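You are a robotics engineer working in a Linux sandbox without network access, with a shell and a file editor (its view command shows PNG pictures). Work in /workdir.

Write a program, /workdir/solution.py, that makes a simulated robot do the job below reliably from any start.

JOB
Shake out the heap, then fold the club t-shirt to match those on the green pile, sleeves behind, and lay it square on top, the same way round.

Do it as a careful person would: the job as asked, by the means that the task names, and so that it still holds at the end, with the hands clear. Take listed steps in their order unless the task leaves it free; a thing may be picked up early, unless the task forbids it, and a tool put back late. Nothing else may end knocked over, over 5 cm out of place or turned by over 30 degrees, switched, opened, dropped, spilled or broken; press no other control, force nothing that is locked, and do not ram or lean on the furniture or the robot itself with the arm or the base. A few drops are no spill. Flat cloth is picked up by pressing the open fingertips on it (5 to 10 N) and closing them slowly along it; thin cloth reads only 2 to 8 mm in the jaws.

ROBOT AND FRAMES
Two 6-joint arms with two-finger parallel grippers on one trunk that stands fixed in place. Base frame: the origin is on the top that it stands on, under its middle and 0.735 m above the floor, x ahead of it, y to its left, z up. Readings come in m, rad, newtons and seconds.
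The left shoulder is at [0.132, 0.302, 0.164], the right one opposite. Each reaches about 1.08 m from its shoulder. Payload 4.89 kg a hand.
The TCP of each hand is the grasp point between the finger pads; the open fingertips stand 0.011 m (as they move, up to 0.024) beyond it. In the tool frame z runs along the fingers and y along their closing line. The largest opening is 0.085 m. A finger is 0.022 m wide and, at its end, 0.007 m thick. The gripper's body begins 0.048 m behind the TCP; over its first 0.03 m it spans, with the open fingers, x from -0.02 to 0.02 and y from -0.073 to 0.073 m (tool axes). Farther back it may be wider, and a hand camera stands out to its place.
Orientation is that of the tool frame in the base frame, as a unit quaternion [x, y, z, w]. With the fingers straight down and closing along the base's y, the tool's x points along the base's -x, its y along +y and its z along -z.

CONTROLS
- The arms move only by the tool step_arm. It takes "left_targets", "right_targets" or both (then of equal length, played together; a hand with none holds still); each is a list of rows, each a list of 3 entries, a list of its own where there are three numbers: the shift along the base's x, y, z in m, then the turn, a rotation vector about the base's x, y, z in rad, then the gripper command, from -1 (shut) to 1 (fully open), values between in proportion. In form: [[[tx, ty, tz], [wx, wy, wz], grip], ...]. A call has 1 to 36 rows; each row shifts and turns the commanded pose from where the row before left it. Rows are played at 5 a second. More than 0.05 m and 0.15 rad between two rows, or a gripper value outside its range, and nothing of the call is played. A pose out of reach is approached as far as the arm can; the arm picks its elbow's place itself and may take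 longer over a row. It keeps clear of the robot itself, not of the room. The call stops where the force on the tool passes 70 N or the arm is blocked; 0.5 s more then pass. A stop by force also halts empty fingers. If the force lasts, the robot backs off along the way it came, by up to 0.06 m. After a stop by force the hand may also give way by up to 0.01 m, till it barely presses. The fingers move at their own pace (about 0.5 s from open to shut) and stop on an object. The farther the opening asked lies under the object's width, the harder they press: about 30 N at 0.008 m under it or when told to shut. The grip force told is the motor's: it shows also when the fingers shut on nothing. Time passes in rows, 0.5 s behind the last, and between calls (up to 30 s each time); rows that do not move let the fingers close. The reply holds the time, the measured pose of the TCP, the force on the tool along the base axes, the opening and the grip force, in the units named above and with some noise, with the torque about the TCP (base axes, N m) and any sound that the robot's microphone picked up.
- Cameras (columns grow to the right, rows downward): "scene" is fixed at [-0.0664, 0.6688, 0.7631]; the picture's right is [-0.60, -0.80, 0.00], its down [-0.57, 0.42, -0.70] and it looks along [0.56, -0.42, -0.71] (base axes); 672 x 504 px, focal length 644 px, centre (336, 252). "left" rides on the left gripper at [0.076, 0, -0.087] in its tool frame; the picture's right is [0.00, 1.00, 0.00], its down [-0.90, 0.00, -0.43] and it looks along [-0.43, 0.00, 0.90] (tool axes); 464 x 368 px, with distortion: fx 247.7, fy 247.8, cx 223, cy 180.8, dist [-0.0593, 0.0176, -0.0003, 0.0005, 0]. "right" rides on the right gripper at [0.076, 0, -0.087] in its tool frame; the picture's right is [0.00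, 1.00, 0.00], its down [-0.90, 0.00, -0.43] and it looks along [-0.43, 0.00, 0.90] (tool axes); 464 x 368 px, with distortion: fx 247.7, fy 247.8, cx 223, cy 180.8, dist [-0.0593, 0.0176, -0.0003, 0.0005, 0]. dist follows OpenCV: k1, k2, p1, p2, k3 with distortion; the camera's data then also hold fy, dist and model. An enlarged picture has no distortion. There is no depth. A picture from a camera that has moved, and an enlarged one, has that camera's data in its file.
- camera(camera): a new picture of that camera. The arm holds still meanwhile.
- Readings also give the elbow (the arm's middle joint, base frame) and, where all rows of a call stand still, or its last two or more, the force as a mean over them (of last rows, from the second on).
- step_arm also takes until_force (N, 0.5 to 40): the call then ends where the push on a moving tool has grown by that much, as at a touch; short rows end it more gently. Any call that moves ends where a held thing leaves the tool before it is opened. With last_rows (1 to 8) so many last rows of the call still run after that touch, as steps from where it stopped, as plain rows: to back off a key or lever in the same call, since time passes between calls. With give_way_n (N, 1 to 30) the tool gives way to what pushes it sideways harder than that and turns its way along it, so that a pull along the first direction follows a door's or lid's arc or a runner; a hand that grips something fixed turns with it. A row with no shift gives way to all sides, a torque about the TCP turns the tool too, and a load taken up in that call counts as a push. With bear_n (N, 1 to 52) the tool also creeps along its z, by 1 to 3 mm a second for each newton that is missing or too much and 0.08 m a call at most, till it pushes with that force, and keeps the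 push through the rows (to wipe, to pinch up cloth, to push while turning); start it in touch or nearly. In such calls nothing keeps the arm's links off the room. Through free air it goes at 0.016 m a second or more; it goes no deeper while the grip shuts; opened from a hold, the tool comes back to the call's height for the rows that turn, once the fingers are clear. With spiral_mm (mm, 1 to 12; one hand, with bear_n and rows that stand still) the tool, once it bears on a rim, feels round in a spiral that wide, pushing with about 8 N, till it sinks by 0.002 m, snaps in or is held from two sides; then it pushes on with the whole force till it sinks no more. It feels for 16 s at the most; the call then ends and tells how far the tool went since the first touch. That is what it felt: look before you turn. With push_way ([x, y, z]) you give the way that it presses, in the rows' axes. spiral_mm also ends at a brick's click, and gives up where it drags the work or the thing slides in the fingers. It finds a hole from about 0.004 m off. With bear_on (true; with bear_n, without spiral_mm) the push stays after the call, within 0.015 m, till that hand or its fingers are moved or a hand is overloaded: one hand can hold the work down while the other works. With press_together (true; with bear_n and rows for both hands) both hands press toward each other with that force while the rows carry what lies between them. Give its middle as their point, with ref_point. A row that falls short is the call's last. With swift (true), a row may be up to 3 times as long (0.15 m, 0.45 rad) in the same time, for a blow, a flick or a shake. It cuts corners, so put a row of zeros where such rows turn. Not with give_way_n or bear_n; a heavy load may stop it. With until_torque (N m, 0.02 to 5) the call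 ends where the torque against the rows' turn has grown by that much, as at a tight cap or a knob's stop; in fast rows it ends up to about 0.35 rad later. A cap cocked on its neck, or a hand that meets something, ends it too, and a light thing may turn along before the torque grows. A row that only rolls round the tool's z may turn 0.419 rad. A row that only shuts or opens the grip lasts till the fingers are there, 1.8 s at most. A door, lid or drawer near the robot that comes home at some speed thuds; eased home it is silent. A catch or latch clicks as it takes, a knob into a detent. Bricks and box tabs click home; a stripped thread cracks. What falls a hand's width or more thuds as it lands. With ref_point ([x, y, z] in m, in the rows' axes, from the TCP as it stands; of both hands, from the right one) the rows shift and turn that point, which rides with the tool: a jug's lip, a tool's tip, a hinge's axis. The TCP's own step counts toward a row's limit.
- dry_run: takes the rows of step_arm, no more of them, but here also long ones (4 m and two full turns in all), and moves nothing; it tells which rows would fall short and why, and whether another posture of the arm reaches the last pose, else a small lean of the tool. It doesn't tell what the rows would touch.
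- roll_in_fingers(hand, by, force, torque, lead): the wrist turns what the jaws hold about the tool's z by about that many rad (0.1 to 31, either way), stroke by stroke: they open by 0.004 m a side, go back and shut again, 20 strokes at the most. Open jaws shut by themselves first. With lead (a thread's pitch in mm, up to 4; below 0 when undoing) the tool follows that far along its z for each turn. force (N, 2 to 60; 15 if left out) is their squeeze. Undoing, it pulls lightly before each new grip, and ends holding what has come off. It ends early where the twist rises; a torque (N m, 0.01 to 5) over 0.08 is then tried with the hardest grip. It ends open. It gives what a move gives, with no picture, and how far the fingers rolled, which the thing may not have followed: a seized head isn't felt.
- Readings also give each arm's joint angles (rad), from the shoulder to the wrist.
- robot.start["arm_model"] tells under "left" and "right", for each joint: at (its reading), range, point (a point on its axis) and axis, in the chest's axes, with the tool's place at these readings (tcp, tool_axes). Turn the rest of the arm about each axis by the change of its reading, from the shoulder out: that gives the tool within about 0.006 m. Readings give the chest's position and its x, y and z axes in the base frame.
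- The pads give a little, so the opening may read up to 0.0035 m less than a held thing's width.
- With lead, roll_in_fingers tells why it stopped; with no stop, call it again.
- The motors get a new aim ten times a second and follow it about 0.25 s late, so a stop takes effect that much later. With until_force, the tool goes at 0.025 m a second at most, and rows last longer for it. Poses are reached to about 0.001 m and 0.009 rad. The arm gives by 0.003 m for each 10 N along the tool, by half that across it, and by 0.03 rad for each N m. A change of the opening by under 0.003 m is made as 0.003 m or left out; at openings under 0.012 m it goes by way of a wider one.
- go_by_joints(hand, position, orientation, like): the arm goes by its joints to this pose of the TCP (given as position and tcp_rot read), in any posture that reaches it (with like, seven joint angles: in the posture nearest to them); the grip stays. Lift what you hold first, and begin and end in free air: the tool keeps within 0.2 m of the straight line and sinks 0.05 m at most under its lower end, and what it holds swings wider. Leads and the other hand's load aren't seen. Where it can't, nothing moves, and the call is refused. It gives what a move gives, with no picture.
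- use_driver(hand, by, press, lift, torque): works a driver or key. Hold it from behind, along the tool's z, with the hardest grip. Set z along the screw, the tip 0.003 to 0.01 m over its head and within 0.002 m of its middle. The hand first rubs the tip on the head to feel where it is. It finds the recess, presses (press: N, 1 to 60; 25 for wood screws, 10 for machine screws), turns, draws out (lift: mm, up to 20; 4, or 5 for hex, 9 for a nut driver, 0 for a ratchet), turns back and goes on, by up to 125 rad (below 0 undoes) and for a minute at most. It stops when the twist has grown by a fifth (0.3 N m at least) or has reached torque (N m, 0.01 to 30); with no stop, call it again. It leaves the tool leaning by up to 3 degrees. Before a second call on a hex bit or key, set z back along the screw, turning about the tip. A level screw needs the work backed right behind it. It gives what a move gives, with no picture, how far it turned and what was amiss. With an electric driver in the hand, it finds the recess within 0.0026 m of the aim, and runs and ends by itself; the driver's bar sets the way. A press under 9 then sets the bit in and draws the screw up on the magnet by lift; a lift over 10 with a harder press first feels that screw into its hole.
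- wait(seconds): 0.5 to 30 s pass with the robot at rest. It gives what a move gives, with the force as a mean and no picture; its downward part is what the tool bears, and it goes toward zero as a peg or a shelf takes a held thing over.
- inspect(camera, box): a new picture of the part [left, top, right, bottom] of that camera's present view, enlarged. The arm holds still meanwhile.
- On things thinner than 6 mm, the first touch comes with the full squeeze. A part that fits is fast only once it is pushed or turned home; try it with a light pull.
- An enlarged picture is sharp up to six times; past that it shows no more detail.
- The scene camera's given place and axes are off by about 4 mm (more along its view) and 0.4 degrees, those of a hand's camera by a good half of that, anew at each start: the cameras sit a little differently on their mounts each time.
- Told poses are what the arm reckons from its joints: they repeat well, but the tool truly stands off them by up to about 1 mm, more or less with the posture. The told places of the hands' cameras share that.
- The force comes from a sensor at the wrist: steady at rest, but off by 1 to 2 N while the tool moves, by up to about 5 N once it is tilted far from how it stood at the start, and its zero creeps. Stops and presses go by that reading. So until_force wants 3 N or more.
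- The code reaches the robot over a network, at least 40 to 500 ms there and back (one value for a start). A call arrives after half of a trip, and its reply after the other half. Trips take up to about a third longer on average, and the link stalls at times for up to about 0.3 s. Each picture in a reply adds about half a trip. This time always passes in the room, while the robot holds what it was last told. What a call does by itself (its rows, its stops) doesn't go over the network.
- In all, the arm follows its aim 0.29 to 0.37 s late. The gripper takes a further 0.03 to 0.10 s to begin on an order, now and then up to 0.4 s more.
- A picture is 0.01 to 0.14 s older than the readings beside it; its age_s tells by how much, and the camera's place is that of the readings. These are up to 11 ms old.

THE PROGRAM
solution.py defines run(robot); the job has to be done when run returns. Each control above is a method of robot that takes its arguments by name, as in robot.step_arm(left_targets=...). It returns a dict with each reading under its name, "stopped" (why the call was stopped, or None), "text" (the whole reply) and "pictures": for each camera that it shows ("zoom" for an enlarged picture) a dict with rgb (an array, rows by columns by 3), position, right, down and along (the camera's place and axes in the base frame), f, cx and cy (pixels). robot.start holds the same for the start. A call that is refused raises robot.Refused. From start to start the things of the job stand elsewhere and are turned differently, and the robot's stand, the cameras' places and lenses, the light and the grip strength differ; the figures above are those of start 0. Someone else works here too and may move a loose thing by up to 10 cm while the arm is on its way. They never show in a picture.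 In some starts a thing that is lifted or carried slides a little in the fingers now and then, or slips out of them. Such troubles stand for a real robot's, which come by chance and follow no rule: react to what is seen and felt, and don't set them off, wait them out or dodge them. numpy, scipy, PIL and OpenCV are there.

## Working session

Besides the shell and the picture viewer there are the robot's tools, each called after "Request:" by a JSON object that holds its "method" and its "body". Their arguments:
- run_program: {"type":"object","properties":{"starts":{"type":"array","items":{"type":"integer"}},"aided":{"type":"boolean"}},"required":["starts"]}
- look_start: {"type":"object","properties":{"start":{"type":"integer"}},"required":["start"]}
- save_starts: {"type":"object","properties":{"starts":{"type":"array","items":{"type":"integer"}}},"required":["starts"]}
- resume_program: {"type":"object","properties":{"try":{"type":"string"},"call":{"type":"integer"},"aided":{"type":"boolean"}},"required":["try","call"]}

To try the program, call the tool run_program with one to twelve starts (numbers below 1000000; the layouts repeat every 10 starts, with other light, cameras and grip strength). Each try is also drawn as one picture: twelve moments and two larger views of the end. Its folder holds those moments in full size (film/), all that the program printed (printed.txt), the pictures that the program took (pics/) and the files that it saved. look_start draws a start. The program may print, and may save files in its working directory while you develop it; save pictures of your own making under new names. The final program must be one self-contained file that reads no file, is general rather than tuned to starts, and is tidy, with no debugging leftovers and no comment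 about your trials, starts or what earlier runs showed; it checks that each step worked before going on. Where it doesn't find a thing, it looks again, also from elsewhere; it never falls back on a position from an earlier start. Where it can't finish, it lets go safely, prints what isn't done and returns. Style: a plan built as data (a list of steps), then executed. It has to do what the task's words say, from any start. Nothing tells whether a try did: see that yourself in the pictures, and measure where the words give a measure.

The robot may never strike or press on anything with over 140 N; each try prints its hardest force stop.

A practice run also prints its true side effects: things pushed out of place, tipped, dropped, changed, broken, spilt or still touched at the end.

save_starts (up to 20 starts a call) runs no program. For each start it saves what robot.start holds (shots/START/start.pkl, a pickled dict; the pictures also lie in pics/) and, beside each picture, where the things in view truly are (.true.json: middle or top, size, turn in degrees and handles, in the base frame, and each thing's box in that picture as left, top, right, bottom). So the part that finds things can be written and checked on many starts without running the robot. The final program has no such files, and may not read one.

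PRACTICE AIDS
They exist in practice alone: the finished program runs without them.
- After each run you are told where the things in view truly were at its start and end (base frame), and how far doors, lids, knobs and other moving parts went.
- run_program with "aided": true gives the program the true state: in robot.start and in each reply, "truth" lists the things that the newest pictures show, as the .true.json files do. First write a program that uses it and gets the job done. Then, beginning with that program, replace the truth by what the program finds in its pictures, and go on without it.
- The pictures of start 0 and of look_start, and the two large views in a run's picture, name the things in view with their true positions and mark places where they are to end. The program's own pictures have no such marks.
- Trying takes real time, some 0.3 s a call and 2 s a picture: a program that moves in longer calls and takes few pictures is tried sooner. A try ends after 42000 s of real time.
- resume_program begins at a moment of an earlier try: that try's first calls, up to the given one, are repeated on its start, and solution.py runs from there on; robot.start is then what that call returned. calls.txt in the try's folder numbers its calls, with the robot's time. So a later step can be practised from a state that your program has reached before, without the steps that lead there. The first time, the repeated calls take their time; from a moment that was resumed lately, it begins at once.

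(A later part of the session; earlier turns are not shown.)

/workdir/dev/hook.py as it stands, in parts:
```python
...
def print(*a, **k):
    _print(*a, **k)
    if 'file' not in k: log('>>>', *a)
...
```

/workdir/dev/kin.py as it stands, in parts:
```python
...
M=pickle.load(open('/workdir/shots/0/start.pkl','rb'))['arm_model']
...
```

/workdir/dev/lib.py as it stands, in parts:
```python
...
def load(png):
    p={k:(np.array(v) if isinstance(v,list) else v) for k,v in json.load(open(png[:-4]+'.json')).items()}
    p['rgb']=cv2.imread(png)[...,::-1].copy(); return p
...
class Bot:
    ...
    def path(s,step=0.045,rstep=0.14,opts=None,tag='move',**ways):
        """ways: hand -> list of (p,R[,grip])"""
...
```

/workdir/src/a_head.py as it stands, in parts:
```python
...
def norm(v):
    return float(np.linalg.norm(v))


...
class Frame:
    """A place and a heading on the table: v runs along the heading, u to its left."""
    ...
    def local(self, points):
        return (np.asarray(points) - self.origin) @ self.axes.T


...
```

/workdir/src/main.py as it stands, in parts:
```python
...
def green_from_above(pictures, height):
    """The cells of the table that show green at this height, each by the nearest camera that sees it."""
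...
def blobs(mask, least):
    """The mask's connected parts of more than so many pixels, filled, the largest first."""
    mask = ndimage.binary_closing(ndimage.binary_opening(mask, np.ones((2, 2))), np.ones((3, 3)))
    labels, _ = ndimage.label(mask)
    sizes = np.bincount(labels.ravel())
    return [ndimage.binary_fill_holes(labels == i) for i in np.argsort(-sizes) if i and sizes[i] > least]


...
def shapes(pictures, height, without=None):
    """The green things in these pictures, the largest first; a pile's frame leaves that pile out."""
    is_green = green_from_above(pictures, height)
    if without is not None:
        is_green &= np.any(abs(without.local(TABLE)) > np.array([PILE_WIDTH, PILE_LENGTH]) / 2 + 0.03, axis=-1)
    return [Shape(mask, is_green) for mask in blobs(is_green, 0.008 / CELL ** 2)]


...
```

```bash
cd /workdir; for s in 21 22; do echo == $s; awk '/= lay_on_pile/{f=1} f' runs/023_start$s/log.txt | head -52 | cut -c1-190; done
```

```text
== 21
  = lay_on_pile c117  
    T lay_on_pile [[.276,.063,.05],[.26,.235,.048],[.308,.132,.051],[.311,.167,.057]] [.259,.157,.044] .28 .081
    P lay_on_pile ('[.352,.15,.031]', 92.0) ('[.345,.153,.01]', 90.0)
[c118 2249s 318.1] 6r  l:[.486,.18,.305][0,35,0] F[1.4,-.1,.5] o0.0851 r:[.413,-.42,.384][0,35,0] F[-.7,-.7,.0] o0.0848
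  = see_around c119 (S([.362,.154],0.053,w98)) 
    T see_around [[.276,.063,.05],[.26,.235,.048],[.308,.132,.051],[.311,.167,.057]] [.259,.157,.044] .28 .081
    P see_around ('[.352,.15,.031]', 92.0) ('[.345,.153,.01]', 90.0)
    box (F([.362,.152],0.0) .238 .234) fill 0.96
  = find_pile c119 S([.362,.154],0.053,w98) F([.363,.159],0.5)
    T find_pile [[.276,.063,.05],[.26,.235,.048],[.308,.132,.051],[.311,.167,.057]] [.259,.157,.044] .28 .081
    P find_pile ('[.352,.15,.031]', 92.0) ('[.345,.153,.01]', 90.0)
    box (F([.362,.152],0.0) .238 .234) fill 0.96
  !! find_stacked Setback the shirt does not lie square on the pile
>>> Cannot slide the pile back yet: the shirt does not lie square on the pile.
[c120 2251s 319.3] 1r  l:[.497,.188,.306][0,35,0] F[1.5,-.4,.0] o0.0851
  = see_around c121 (S([.361,.153],0.053,w96)) 
    T see_around [[.276,.063,.05],[.26,.235,.048],[.308,.132,.051],[.311,.167,.057]] [.259,.157,.044] .28 .081
    P see_around ('[.352,.15,.031]', 92.0) ('[.345,.153,.01]', 90.0)
  = find_shirt_on_pile c121 ([.363,.159]) 
    T find_shirt_on_pile [[.276,.063,.05],[.26,.235,.048],[.308,.132,.051],[.311,.167,.057]] [.259,.157,.044] .28 .081
    P find_shirt_on_pile ('[.352,.15,.031]', 92.0) ('[.345,.153,.01]', 90.0)
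[c122 2254s 322.2] 9r  l:[.364,.159,.096][-21,0,0] F[.2,-.7,.7] o0.0597
[c123 2379s 330.3] 8r bear_n  l:[.364,.16,.073][-21,0,0] F[-2.0,.4,6.8] o0.0017
  = pinch c123  
    T pinch [[.277,.063,.05],[.26,.235,.048],[.308,.133,.051],[.312,.167,.056]] [.259,.157,.044] .28 .08
[c124 2395s 333.3] 11r  l:[.36,.159,.548][-21,0,0] F[.0,-1.5,-.5] o0.0
  !! take_off Mishap the cloth slipped from the fingers
>>> Failed to take the shirt off the pile: the cloth slipped from the fingers.
[c125 2396s 335.1] 4r  l:[.36,.159,.548][-21,0,0] F[.1,-1.5,-.4] o0.0399 r:[.414,-.42,.384][0,34,0] F[-.5,-.6,-.1] o0.0848
[c126 2398s 337.0] 6r  l:[.413,.171,.384][0,35,0] F[2.1,-.4,.3] o0.0851 r:[.413,-.17,.385][0,35,0] F[-.5,-1.2,-.3] o0.0848
  = stand_back c126  
    T stand_back [[.276,.063,.05],[.259,.235,.048],[.308,.132,.05],[.311,.167,.057]] [.258,.157,.044] .28 .081
[c127 2400s 339.2] 6r  l:[.497,.188,.306][0,35,0] F[2.0,-.2,.2] o0.0851 r:[.414,-.42,.385][0,34,0] F[-.5,-.5,-.2] o0.0848
  = see_around c128 (S([.355,.152],0.059,w105)) 
    T see_around [[.276,.063,.05],[.259,.235,.048],[.308,.132,.05],[.311,.167,.057]] [.258,.157,.044] .28 .081
    P see_around ('[.352,.15,.031]', 92.0) ('[.345,.153,.01]', 90.0)
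  = find_shirt_on_pile c128 ([.363,.159]) 
    T find_shirt_on_pile [[.276,.063,.05],[.259,.235,.048],[.308,.132,.05],[.311,.167,.057]] [.258,.157,.044] .28 .081
    P find_shirt_on_pile ('[.352,.15,.031]', 92.0) ('[.345,.153,.01]', 90.0)
[c129 2402s 342.0] 9r  l:[.364,.16,.096][-21,0,0] F[.1,-.7,.9] o0.0604
[c130 2450s 346.8] 8r bear_n  l:[.364,.16,.073][-21,0,0] F[-1.0,-.1,5.7] o0.0
  !! pinch Mishap the fingers closed on nothing
[c131 2491s 349.8] 5r  l:[.364,.16,.148][-21,0,0] F[.2,-.3,-.6] o0.0399 r:[.413,-.42,.385][0,34,0] F[-.5,-.4,.1] o0.0848
[c132 2493s 351.8] 6r  l:[.413,.17,.386][0,34,0] F[2.1,-.1,.4] o0.0851 r:[.413,-.17,.385][0,35,0] F[-.3,-1.4,.1] o0.0848
  = stand_back c132  
    T stand_back [[.276,.063,.05],[.259,.235,.048],[.308,.132,.05],[.311,.167,.057]] [.259,.157,.044] .28 .081
[c133 2495s 353.7] 6r  r:[.414,-.421,.385][0,34,-1] F[-.2,-.7,-.3] o0.0848
  = take_off c133  
    T take_off [[.276,.063,.05],[.259,.235,.048],[.308,.132,.05],[.311,.167,.057]] [.259,.157,.044] .28 .081
[c134 2496s 355.1] 3r  l:[.498,.188,.305][0,35,0] F[1.8,-.3,.9] o0.0851
  = see_around c135 (S([.355,.151],0.059,w104)) 
    T see_around [[.276,.063,.05],[.259,.235,.048],[.308,.132,.05],[.311,.167,.057]] [.259,.157,.044] .28 .081
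== 22
  = lay_on_pile c111  
    T lay_on_pile [[.286,.059,.05],[.273,.223,.053],[.305,.139,.05],[.337,.15,.057]] [.256,.149,.043] .28 .078
    P lay_on_pile ('[.354,.151,.031]', 91.0) ('[.347,.154,.01]', 89.0)
[c112 2393s 342.1] 6r  l:[.485,.181,.306][0,35,0] F[-.5,-.3,.7] o0.0853 r:[.413,-.42,.385][0,35,0] F[.3,1.4,-.9] o0.0849
  = see_around c113 (S([.359,.152],0.053,w104)) 
    T see_around [[.286,.059,.05],[.273,.223,.053],[.305,.139,.05],[.337,.15,.057]] [.256,.149,.043] .28 .078
    P see_around ('[.354,.151,.031]', 91.0) ('[.347,.154,.01]', 89.0)
    box (F([.359,.151],0.0) .224 .24) fill 0.98
  = find_pile c113 S([.359,.152],0.053,w104) F([.361,.155],0.7)
    T find_pile [[.286,.059,.05],[.273,.223,.053],[.305,.139,.05],[.337,.15,.057]] [.256,.149,.043] .28 .078
    P find_pile ('[.354,.151,.031]', 91.0) ('[.347,.154,.01]', 89.0)
    box (F([.359,.151],0.0) .224 .24) fill 0.98
  !! find_stacked Setback the shirt does not lie square on the pile
>>> Cannot slide the pile back yet: the shirt does not lie square on the pile.
  = see_around c114 (S([.359,.152],0.053,w104)) 
    T see_around [[.286,.059,.05],[.273,.223,.053],[.305,.139,.05],[.337,.15,.057]] [.256,.149,.043] .28 .078
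    P see_around ('[.354,.151,.031]', 91.0) ('[.347,.154,.01]', 89.0)
  = find_shirt_on_pile c114 ([.361,.155]) 
    T find_shirt_on_pile [[.286,.059,.05],[.273,.223,.053],[.305,.139,.05],[.337,.15,.057]] [.256,.149,.043] .28 .078
    P find_shirt_on_pile ('[.354,.151,.031]', 91.0) ('[.347,.154,.01]', 89.0)
[c115 2399s 346.3] 9r  l:[.36,.154,.096][-22,0,0] F[-.1,-.6,.2] o0.0601
[c116 2601s 359.4] 8r bear_n  l:[.361,.154,.075][-22,0,0] F[-.1,-.4,6.6] o0.0081
  = pinch c116  
    T pinch [[.285,.061,.052],[.274,.222,.053],[.309,.143,.047],[.338,.159,.054]] [.255,.15,.043] .25 .086
[c117 2640s 362.7] 11r  l:[.358,.155,.547][-22,0,0] F[.0,-.2,.4] o0.0077
[c118 2658s 364.6] 4r  l:[.359,.155,.548][-22,0,0] F[-.2,-.2,.1] o0.0077 r:[.413,-.42,.384][0,35,0] F[.4,1.3,-.8] o0.0849
[c119 2698s 368.3] 13r  l:[.36,.219,.58][-90,0,10] F[-.8,-.4,-.9] o0.0071 r:[.359,-.22,.58][90,0,-10] F[-.2,.5,.2] o0.0853
[c120 2785s 377.2] 36r  l:[.325,-.15,.141][-53,0,0] F[-.9,-.4,-.1] o0.0853 r:[.414,-.42,.385][0,35,0] F[.3,1.1,-.8] o0.0849
[c121 2793s 379.1] 4r  l:[.324,-.15,.301][-53,0,0] F[-.2,.2,.2] o0.0853 r:[.414,-.42,.385][0,35,0] F[.3,1.4,-.6] o0.0849
[c122 2794s 382.0] 8r  l:[.414,.17,.385][0,35,0] F[.5,-.1,-.3] o0.0853 r:[.413,-.169,.385][0,35,0] F[-.1,1.0,-.5] o0.0849
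  = stand_back c122  
    T stand_back [[.256,-.125,.002],[.315,-.09,.002],[.285,-.117,.049],[.301,-.128,.077]] [.237,-.113,.014] .16 .099
  = take_off c122  
    T take_off [[.256,-.125,.002],[.315,-.09,.002],[.285,-.117,.049],[.301,-.128,.077]] [.237,-.113,.014] .16 .099
[c123 2796s 384.3] 6r  l:[.494,.185,.305][0,35,0] F[-.4,-.2,.2] o0.0853 r:[.413,-.421,.385][0,35,-1] F[.4,1.3,-.5] o0.0849
  = see_around c124 (S([.351,.152],0.045,w96) S([.322,-.122],0.020,w6)) 
    T see_around [[.256,-.125,.002],[.315,-.09,.002],[.285,-.117,.049],[.301,-.128,.077]] [.237,-.113,.014] .16 .099
    P see_around ('[.354,.151,.031]', 91.0) ('[.347,.154,.01]', 89.0)
    box (F([.352,.152],1.1) .205 .229) fill 0.96
  = find_pile c124 S([.351,.152],0.045,w96) F([.351,.151],-0.1)
    T find_pile [[.256,-.125,.002],[.315,-.09,.002],[.285,-.117,.049],[.301,-.128,.077]] [.237,-.113,.014] .16 .099
    P find_pile ('[.354,.151,.031]', 91.0) ('[.347,.154,.01]', 89.0)
[c125 2800s 388.8] 14r  l:[.35,.014,.083][-90,0,-10] F[.4,.9,.7] o0.0853
[c126 2802s 392.4] 2r until_force  l:[.35,.012,.021][-90,0,-10] F[.1,.0,1.1] o0.0853
[c127 2814s 399.5] 30r  l:[.352,.568,.013][-87,1,-10] F[-.1,-.6,-.2] o0.0853
[c128 2816s 401.6] 5r  l:[.352,.549,.134][-87,1,-10] F[.0,.3,.2] o0.0853
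[c129 2819s 405.1] 12r  l:[.478,.72,.305][0,34,0] F[-.2,-.4,-.1] o0.0853
  = see_around c130 (S([.353,.681],0.045,w94)) 
    T see_around [[.256,-.125,.002],[.315,-.09,.002],[.285,-.117,.049],[.301,-.128,.077]] [.237,-.113,.014] .16 .099
    P see_around ('[.355,.68,.031]', 90.0) ('[.348,.684,.01]', 88.0)
    box (F([.354,.682],0.0) .206 .23) fill 0.95
  = find_pile c130 S([.353,.681],0.045,w94) F([.353,.68],-2.0)
```

```bash
cd /workdir; awk '/= lay_on_pile/{f=1} f' runs/023_start22/log.txt | sed -n 53,75p | cut -c1-190; tail -5 runs/023_start22/printed.txt; ls runs/023_start22/pics | tail -12; grep -n "see_shirt" runs/023_start22/log.txt | tail -3
```

```text
    T find_pile [[.256,-.125,.002],[.315,-.09,.002],[.285,-.117,.049],[.301,-.128,.077]] [.237,-.113,.014] .16 .099
    P find_pile ('[.355,.68,.031]', 90.0) ('[.348,.684,.01]', 88.0)
  = make_room c130  
    T make_room [[.256,-.125,.002],[.315,-.09,.002],[.285,-.117,.049],[.301,-.128,.077]] [.237,-.113,.014] .16 .099
[c131 2823s 410.4] 13r  l:[.414,.17,.385][0,34,0] F[.1,.4,-.2] o0.0853 r:[.413,-.17,.385][0,35,0] F[-.2,.8,-.9] o0.0849
[c134 2826s 413.9] 6r  l:[.412,.42,.386][0,34,0] F[.7,-.3,-.6] o0.0853 r:[.413,-.419,.385][0,35,0] F[-.5,1.0,-.8] o0.0849
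  !! see_shirt Setback the shirt is not to be seen
  !! find_tip Setback the shirt is not to be seen
>>> Cannot shake out the heap yet: the shirt is not to be seen.
[c137 2830s 418.6] 7r  l:[.486,.709,.306][0,35,0] F[.4,-.4,.4] o0.0853
  = see_around c138 (S([.353,.682],0.045,w96)) 
    T see_around [[.256,-.125,.002],[.315,-.09,.002],[.285,-.117,.049],[.301,-.128,.077]] [.237,-.113,.014] .16 .099
    P see_around ('[.355,.68,.031]', 90.0)
    box (F([.354,.682],0.0) .206 .23) fill 0.95
  = find_pile c138 S([.353,.682],0.045,w96) F([.353,.68],-1.6)
    T find_pile [[.256,-.125,.002],[.315,-.09,.002],[.285,-.117,.049],[.301,-.128,.077]] [.237,-.113,.014] .16 .099
    P find_pile ('[.355,.68,.031]', 90.0)
  = make_room c138  
    T make_room [[.256,-.125,.002],[.315,-.09,.002],[.285,-.117,.049],[.301,-.128,.077]] [.237,-.113,.014] .16 .099
[c139 2835s 423.8] 12r  l:[.413,.171,.384][0,35,0] F[.2,.5,.0] o0.0853 r:[.413,-.17,.385][0,34,0] F[.0,.5,-.9] o0.0849
[c142 2838s 427.3] 6r  l:[.413,.42,.385][0,34,0] F[.0,.0,.3] o0.0853 r:[.413,-.42,.386][0,34,0] F[.1,1.2,-.5] o0.0849
  !! see_shirt Setback the shirt is not to be seen
  !! find_tip Setback the shirt is not to be seen
Cannot shake out the heap yet: the shirt is not to be seen.
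Cannot shake out the heap yet: the shirt is not to be seen.
Cannot have the pile out of the way yet: it has been tried often enough.
Not done: have the pile out of the way; shake out the heap; lay the shirt flat; turn it over and fold one side in; fold the other side in; fold it in half; set it aside; slide the pile out; lay the shirt on the pile; slide the pile back; take the hands clear
real 2907 calls 186
206_left.json
206_left.png
207_right.json
207_right.png
211_left.json
211_left.png
218_left.json
218_left.png
225_left.json
225_left.png
226_left.json
226_left.png
308:  !! see_shirt Setback the shirt is not to be seen
323:  !! see_shirt Setback the shirt is not to be seen
338:  !! see_shirt Setback the shirt is not to be seen
```

View /workdir/runs/023_start22/film.png

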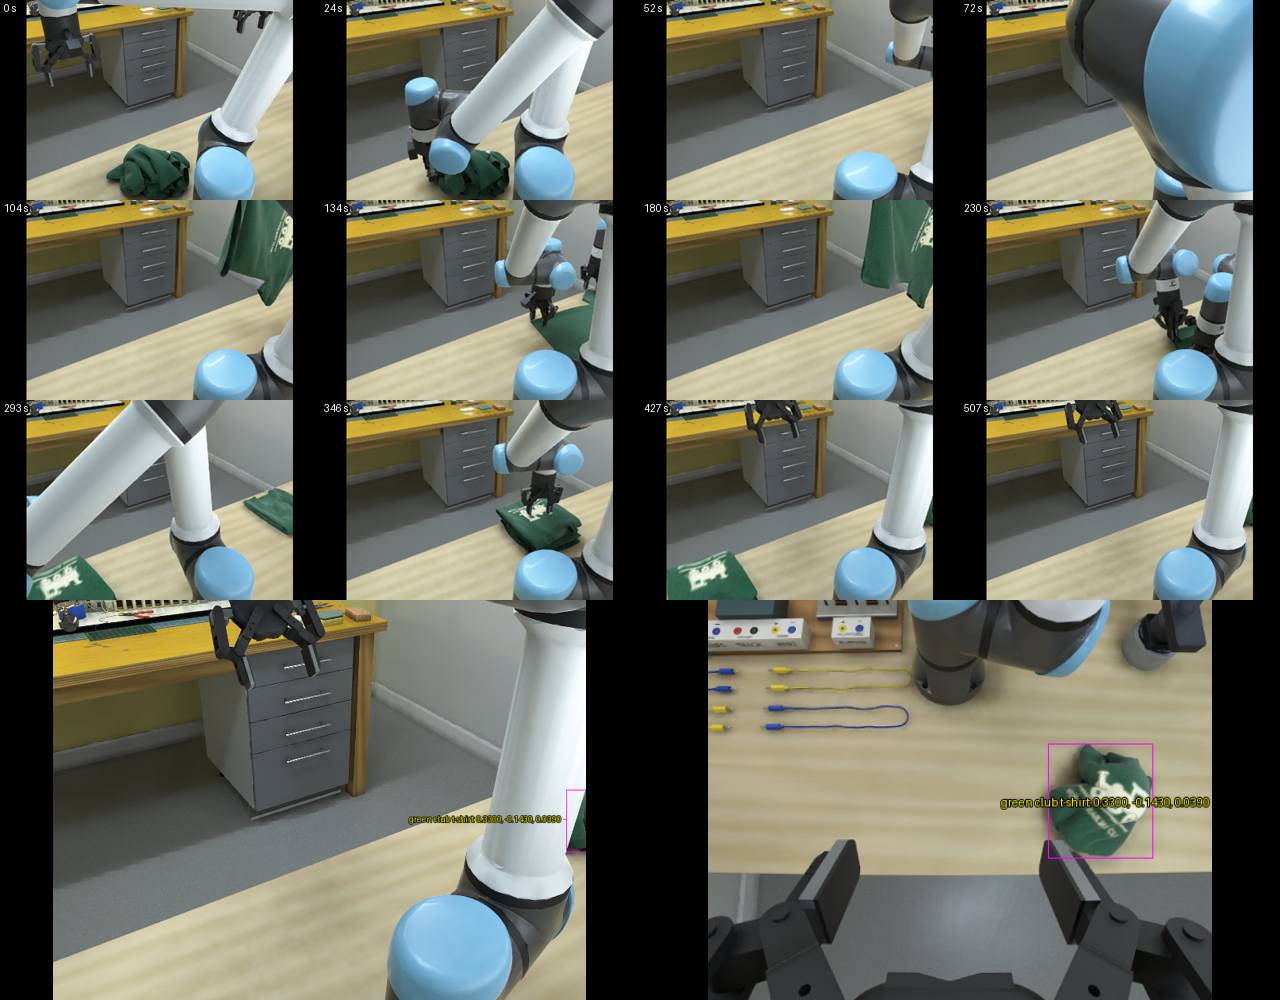

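```bash
cd /workdir; for s in 25 20; do echo == $s; awk '/= lay_on_pile/{f=1} f' runs/023_start$s/log.txt | grep -vE "T (see_|find_|open_)|P see_|box" | sed -n 4,34p | cut -c1-170; done; python3 - <<'EOF'
import sys,json,numpy as np; sys.path.insert(0,'src'); import main as M
from PIL import Image
import glob
fs=sorted(glob.glob('runs/023_start22/pics/*_right.png'))[-2]
p={k:np.array(v) if isinstance(v,list) else v for k,v in json.load(open(fs[:-3]+'json')).items()}; p['rgb']=np.array(Image.open(fs))[...,:3]
print(fs,p['position']); g=M.green_from_above([p],0.01); print([b.sum()*M.CELL**2 for b in M.blobs(g,100)])
EOF
```

```text
== 25
[c131 2731s 360.9] 6r  l:[.485,.181,.304][0,35,0] F[-.5,2.1,2.7] o0.0853 r:[.414,-.419,.385][0,35,0] F[-.6,-1.7,-1.2] o0.0853
  = see_around c132 (S([.359,.158],0.057,w98)) 
  = find_pile c132 S([.359,.158],0.057,w98) F([.36,.146],-1.6)
    P find_pile ('[.35,.151,.031]', 92.0) ('[.343,.153,.01]', 90.0)
  !! find_stacked Setback the shirt does not lie square on the pile
>>> Cannot slide the pile back yet: the shirt does not lie square on the pile.
  = see_around c133 (S([.359,.158],0.057,w98)) 
  = find_shirt_on_pile c133 ([.36,.146]) 
    P find_shirt_on_pile ('[.35,.151,.031]', 92.0) ('[.343,.153,.01]', 90.0)
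[c134 2733s 363.8] 9r  l:[.359,.147,.096][-24,0,0] F[-.6,.1,.8] o0.0603
[c135 2835s 373.8] 8r bear_n  l:[.359,.146,.072][-24,0,0] F[.5,-.6,6.5] o0.0017
  = pinch c135  
    T pinch [[.278,.084,.053],[.277,.292,.029],[.311,.153,.054],[.319,.186,.048]] [.255,.168,.043] .31 .076
[c136 2862s 376.7] 11r  l:[.36,.147,.547][-23,0,0] F[-.6,.0,-.8] o0.0012
[c137 2869s 378.2] 4r  l:[.36,.147,.548][-23,0,0] F[-.3,.1,-.4] o0.0012 r:[.414,-.419,.385][0,35,0] F[-.8,-1.5,-1.1] o0.0853
[c138 2887s 381.8] 13r STOP row 13 (left hand): the held thing left the tool; the commanded  l:[.359,.219,.581][-90,0,10] F[-.1,.3,.9] o0.0 r:[.359,-.221,.58][90,0,-10] F
[c139 2902s 390.4] 36r  l:[.325,-.15,.141][-53,0,0] F[-.2,-.4,-.2] o0.0853 r:[.413,-.42,.385][0,35,0] F[-1.0,-1.6,-1.1] o0.0853
[c140 2903s 391.9] 4r  l:[.325,-.149,.3][-53,0,0] F[-.6,.2,-.5] o0.0853 r:[.414,-.42,.386][0,34,0] F[-.8,-1.3,-1.0] o0.0853
[c141 2906s 395.1] 8r  l:[.413,.169,.385][0,34,0] F[-.6,1.6,2.6] o0.0853 r:[.413,-.171,.386][0,35,0] F[-.6,-1.5,-.6] o0.0853
  = stand_back c141  
    T stand_back [[.305,.168,.043],[.445,.193,.043],[.379,.255,.015],[.305,.202,.042]] [.326,.252,.051] .19 .139
  = take_off c141  
    T take_off [[.305,.168,.043],[.445,.193,.043],[.379,.255,.015],[.305,.202,.042]] [.326,.252,.051] .19 .139
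[c142 2907s 397.9] 6r  l:[.493,.177,.305][0,35,0] F[-1.4,2.2,2.8] o0.0853 r:[.414,-.419,.385][0,35,0] F[-1.5,-1.1,-.7] o0.0853
  = see_around c143 (S([.354,.175],0.056,w96)) 
  = find_pile c143 S([.354,.175],0.056,w96) F([.357,.168],94.7)
    P find_pile ('[.35,.151,.031]', 92.0) ('[.343,.153,.01]', 90.0)
[c144 2909s 400.1] 6r  l:[.495,.179,.083][5,10,1] F[-.1,.7,1.2] o0.0853
[c145 2912s 403.3] 2r until_force  l:[.495,.179,.022][4,10,1] F[-.2,.7,1.0] o0.0853
[c146 2963s 409.9] 29r  l:[.352,.561,.013][-87,1,-10] F[-.1,.0,-.7] o0.0853
[c147 2977s 411.6] 5r  l:[.352,.541,.133][-87,1,-10] F[-.1,-.1,-1.4] o0.0853
== 20
[c112 2403s 321.1] 6r  l:[.484,.185,.306][0,34,0] F[.5,1.0,-.8] o0.0847 r:[.414,-.42,.386][0,35,0] F[-1.7,.8,.5] o0.0847
  = see_around c113 (S([.357,.154],0.058,w93)) 
  = find_pile c113 S([.357,.154],0.058,w93) F([.359,.144],-1.3)
    P find_pile ('[.349,.152,.031]', 92.0) ('[.343,.154,.01]', 90.0)
  !! find_stacked Setback the shirt does not lie square on the pile
>>> Cannot slide the pile back yet: the shirt does not lie square on the pile.
[c114 2405s 322.4] 1r  l:[.493,.174,.305][0,34,0] F[.7,1.1,-1.1] o0.0847
  = see_around c115 (S([.357,.154],0.057,w93)) 
  = find_shirt_on_pile c115 ([.359,.144]) 
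    P find_shirt_on_pile ('[.349,.152,.031]', 92.0) ('[.343,.154,.01]', 90.0)
[c116 2407s 325.2] 9r  l:[.359,.144,.096][-24,0,0] F[.4,1.0,-.5] o0.0605
[c117 2553s 336.0] 8r bear_n  l:[.36,.144,.071][-24,0,0] F[.1,-.3,7.6] o0.0033
  = pinch c117  
    T pinch [[.294,.041,.02],[.276,.221,.053],[.312,.131,.046],[.294,.144,.048]] [.233,.181,.043] .32 .079
[c118 2575s 338.9] 11r  l:[.359,.143,.548][-24,0,0] F[-.2,.7,-1.4] o0.002
[c119 2581s 340.5] 4r  l:[.359,.143,.548][-24,0,0] F[-.4,.8,-1.4] o0.002 r:[.414,-.42,.386][0,35,0] F[-1.7,.6,.6] o0.0847
[c120 2597s 343.9] 13r  l:[.361,.22,.58][-90,0,10] F[-.1,-.2,-.7] o0.002 r:[.36,-.22,.581][90,0,-10] F[-.1,-1.0,-.6] o0.0847
[c121 2640s 352.3] 36r  l:[.325,-.15,.141][-53,0,0] F[.2,.5,-.6] o0.0851 r:[.414,-.42,.386][0,34,0] F[-1.0,1.6,.6] o0.0847
[c122 2645s 354.7] 4r  l:[.326,-.15,.3][-52,0,0] F[.0,.1,-.5] o0.0851 r:[.413,-.42,.385][0,35,0] F[-1.4,.5,.5] o0.0847
[c123 2646s 357.1] 8r  l:[.413,.17,.385][0,34,0] F[.8,1.3,-1.9] o0.0851 r:[.414,-.169,.385][0,35,0] F[-1.1,1.0,-.1] o0.0847
  = stand_back c123  
    T stand_back [[.365,-.234,.002],[.427,-.088,.003],[.355,-.081,.001],[.313,-.218,.011]] [.276,-.142,.02] .19 .11
  = take_off c123  
    T take_off [[.365,-.234,.002],[.427,-.088,.003],[.355,-.081,.001],[.313,-.218,.011]] [.276,-.142,.02] .19 .11
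[c124 2648s 359.9] 6r  l:[.493,.174,.305][0,35,0] F[.9,1.2,-1.5] o0.0851 r:[.413,-.421,.386][0,35,0] F[-1.3,.7,.5] o0.0847
  = see_around c125 (S([.351,.155],0.046,w92) S([.335,-.135],0.026,w0)) 
  = find_pile c125 S([.351,.155],0.046,w92) F([.351,.154],0.6)
    P find_pile ('[.349,.152,.031]', 92.0) ('[.343,.154,.01]', 90.0)
[c126 2651s 363.8] 14r  l:[.353,.015,.084][-90,0,-10] F[.2,.7,-.3] o0.0851
[c127 2653s 367.1] 2r until_force  l:[.353,.017,.022][-90,0,-10] F[.2,.7,.0] o0.0851
[c128 2664s 374.3] 28r  l:[.351,.519,.012][-87,0,-10] F[.2,1.1,-.4] o0.0851
runs/023_start22/pics/204_right.png [ 0.4005 -0.1696  0.4997]
[np.float64(0.007956), np.float64(0.006652)]
```

```bash
cd /workdir
python3 - <<'EOF'
import sys,pickle,numpy as np; sys.path.insert(0,'src'); import main as M
for f in ['20/pile_113','21/pile_119','22/pile_113','23/pile_113','24/pile_187','25/pile_132','23/pile_101']:
    P,T=pickle.load(open(f'runs/023_start{f}.pkl','rb'))
    t=[t for t in T if 'folded' in t['name']][0]
    fr=M.Frame(t['centre'][:2],t['yaw']-90)
    s=sorted(M.shapes(P,0.055),key=lambda s:M.norm(s.centre-fr.origin))[0]
    r=fr.local(s.rim); w=fr.local(s.white)
    print(f,'rim',r.min(0).round(3),r.max(0).round(3),'print',w.mean(0).round(3),len(w)*.04,np.percentile(w,[1,99],axis=0).round(3).tolist())
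EOF
grep -h "P find_pile" runs/023_start2*/log.txt | awk '{print $3}' | uniq -c | head -40 | tr '\n' ' '; sed -n 1,60p dev/mock2.py
```

```text
20/pile_113 rim [-0.128 -0.118] [0.127 0.135] print [0.012 0.031] 88.68 [[-0.062, -0.024], [0.078, 0.083]]
21/pile_119 rim [-0.116 -0.108] [0.124 0.13 ] print [0.008 0.038] 91.48 [[-0.063, -0.014], [0.076, 0.087]]
22/pile_113 rim [-0.111 -0.117] [0.112 0.127] print [0.002 0.032] 98.8 [[-0.068, -0.023], [0.074, 0.083]]
23/pile_113 rim [-0.129 -0.113] [0.11  0.129] print [0.004 0.043] 97.4 [[-0.068, -0.011], [0.074, 0.093]]
24/pile_187 rim [-0.117 -0.114] [0.13  0.128] print [-0.005  0.039] 95.68 [[-0.079, -0.016], [0.059, 0.087]]
25/pile_132 rim [-0.117 -0.112] [0.134 0.13 ] print [0.005 0.035] 92.60000000000001 [[-0.071, -0.02], [0.07, 0.084]]
23/pile_101 rim [-0.096 -0.101] [0.099 0.117] print [-0.004  0.058] 89.12 [[-0.069, 0.005], [0.057, 0.104]]
      2 ('[.057,.632,.031]',       1 ('[.337,.696,.031]',       3 ('[.349,.152,.031]',       2 ('[.35,.631,.031]',       1 ('[.138,.628,.031]',       2 ('[.058,.629,.031]',       2 ('[.007,.645,.031]',       1 ('[.335,.702,.031]',       3 ('[.352,.15,.031]',       6 ('[.34,.7,.031]',       1 ('[.088,.658,.031]',       2 ('[.009,.631,.031]',       2 ('[.014,.645,.031]',       1 ('[.337,.699,.031]',       3 ('[.354,.151,.031]',       6 ('[.355,.68,.031]',       1 ('[.093,.655,.031]',       2 ('[.014,.643,.031]',       2 ('[.061,.662,.031]',       1 ('[.336,.702,.031]',       2 ('[.352,.151,.031]',       1 ('[.336,.654,.031]',       1 ('[.134,.646,.031]',       3 ('[.05,.658,.031]',       2 ('[.055,.651,.031]',       1 ('[.337,.7,.031]',       2 ('[.351,.15,.031]',       1 ('[.335,.651,.031]',       1 ('[.132,.636,.031]',       1 ('[.048,.637,.031]',       2 ('[.016,.676,.031]',       1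 ('[.337,.703,.031]',       3 ('[.35,.151,.031]',       6 ('[.226,.188,.031]', """mock2.py START DIAG MIRROR [FAILCALL]: kinematic mock with rendered pictures"""
import sys,os,pickle,glob,copy,numpy as np,cv2,importlib.util
sys.path.insert(0,'/workdir/dev')
from kin import *
from lib import load
from scipy import ndimage
HANDS=('left','right')
def module():
    sp=importlib.util.spec_from_file_location('solution','/workdir/solution.py'); m=importlib.util.module_from_spec(sp); sp.loader.exec_module(m); return m
def picture_map(m,P,h=0.003,near=None):
    S=m.shapes(P,h); s=S[0] if near is None else min(S,key=lambda s:m.norm(s.centre-near))
    im=np.zeros(s.mask.shape,'u1'); im[s.mask]=1; c=np.round((s.white-m.CORNER)/m.CELL).astype(int); im[c[:,0],c[:,1]]=2; return im
def moved(m,im,a,b):
    src=(a.place(b.local(m.TABLE))-m.CORNER)/m.CELL
    return cv2.remap(im,src[...,1].astype('f4'),src[...,0].astype('f4'),cv2.INTER_NEAREST)
def mirror(m,im):
    src=(m.TABLE*[1,-1]-m.CORNER)/m.CELL
    return cv2.remap(im,src[...,1].astype('f4'),src[...,0].astype('f4'),cv2.INTER_NEAREST)
class Mock:
    class Refused(Exception): pass
    def __init__(s,m,n):
        s.m=m; s.start=st=pickle.load(open(f'/workdir/shots/{n%10}/start.pkl','rb'))
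        s.q={h:np.array(st[h+'_joint angles']) for h in HANDS}; s.o={h:0.085 for h in HANDS}; s.t=0; s.hang=0.47; s.rays=None; s.calls=0; s.probe=None; s.tag=''
    def reply(s):
        r={'stopped':None,'text':'','time_s':round(s.t,1),'pictures':{}}
        for h in HANDS:
            P,Q,pts,_=fk(h,s.q[h]); r.update({h+'_position':P.tolist(),h+'_tcp_rot':Rot.from_matrix(Q).as_quat().tolist(),h+'_contact_force':[0,0,0],h+'_opening':round(s.o[h],4)})
        H=[np.array(r[h+'_position']) for h in HANDS if s.o[h]<0.02]; s.top=max(H,key=lambda p:p[2]) if H else None
        return r
    def step_arm(s,left_targets=None,right_targets=None,**o):
        k=3 if o.get('swift') else 1
        T={h:v for h,v in (('left',left_targets),('right',right_targets)) if v}
        assert len({len(v) for v in T.values()})==1
        cur={h:(lambda r:[r[0],Rot.from_matrix(r[1])])(fk(h,s.q[h])) for h in T}; worst={h:[0,0] for h in T}; near={}
        rows=next(iter(T.values())); assert 1<=len(rows)<=36
        for i in range(len(rows)):
            for h in T:
                t,w,g=T[h][i]
                assert np.linalg.norm(t)<=0.05*k+1e-9 and -1<=g<=1,(t,g)
                assert np.linalg.norm(w)<=0.15*k+1e-9,w
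                cur[h]=[cur[h][0]+t,Rot.from_rotvec(w)*cur[h][1]]; q,e=ik(h,*cur[h],s.q[h]); worst[h]=[max(worst[h][0],e),max(worst[h][1],np.abs(q-s.q[h]).max())]; s.q[h]=q; s.o[h]=max(0.004,(g+1)/2*0.085)
            for n,v in clearances(s.q,s.o).items():
                if v<(-0.008 if 'window' in n else 0.012 if 'table' in n else 0.025): near[n]=min(near.get(n,1),round(float(v),3))
        r=s.reply(); where=' '.join(f"{h[0]}:{s.m.r3(r[h+'_position'])}" for h in T)
        for h in T:
            if worst[h][0]>0.003 or worst[h][1]>0.4*k: sys.stdout.write(f'MOCK {s.tag} {h} err %.3f jump %.2f {where}\n'%tuple(worst[h]))
        if near: sys.stdout.write(f'MOCK {s.tag} near {near} {where}\n')
        s.t+=0.2*len(rows)+0.8; s.calls+=1; r['time_s']=round(s.t,1); return r
    def wait(s,seconds): s.t+=seconds+0.3; return s.reply()
    def camera(s,camera):
        m=s.m; s.t+=0.4; r=s.reply(); p=dict(s.start['pictures'][camera]); p['rgb']=np.full_like(p['rgb'],120)
        P,Q,_,_=fk(camera,s.q[camera]); p.update(position=P+Q@[0.076,0,-0.087],right=Q@[0,1,0],down=Q@[-0.9025,0,-0.4305],along=Q@[-0.4305,0,0.9025])
        if s.top is not None:
            for z in np.arange(0,s.hang,0.004):
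                x=s.top-[0,0,z]; u,v=m.project(p,x); d=(x-p['position'])@p['along']
                if d>0.05: cv2.circle(p['rgb'],(int(u),int(v)),int(min(z,s.hang-z)*0.3*248/d)+1,(25,70,45),-1)
        else:
            w=m.rays(p); job=s.job[0]
            pile=m.Frame(job.pile.origin+[0.004,-0.002],job.pile.angle+1.5) if job.pushed else s.pile
            for im,h in ((s.shirt,0.005),(moved(m,s.pile_map,s.pile0,pile),0.045 if job.stacked else 0.025)):
```

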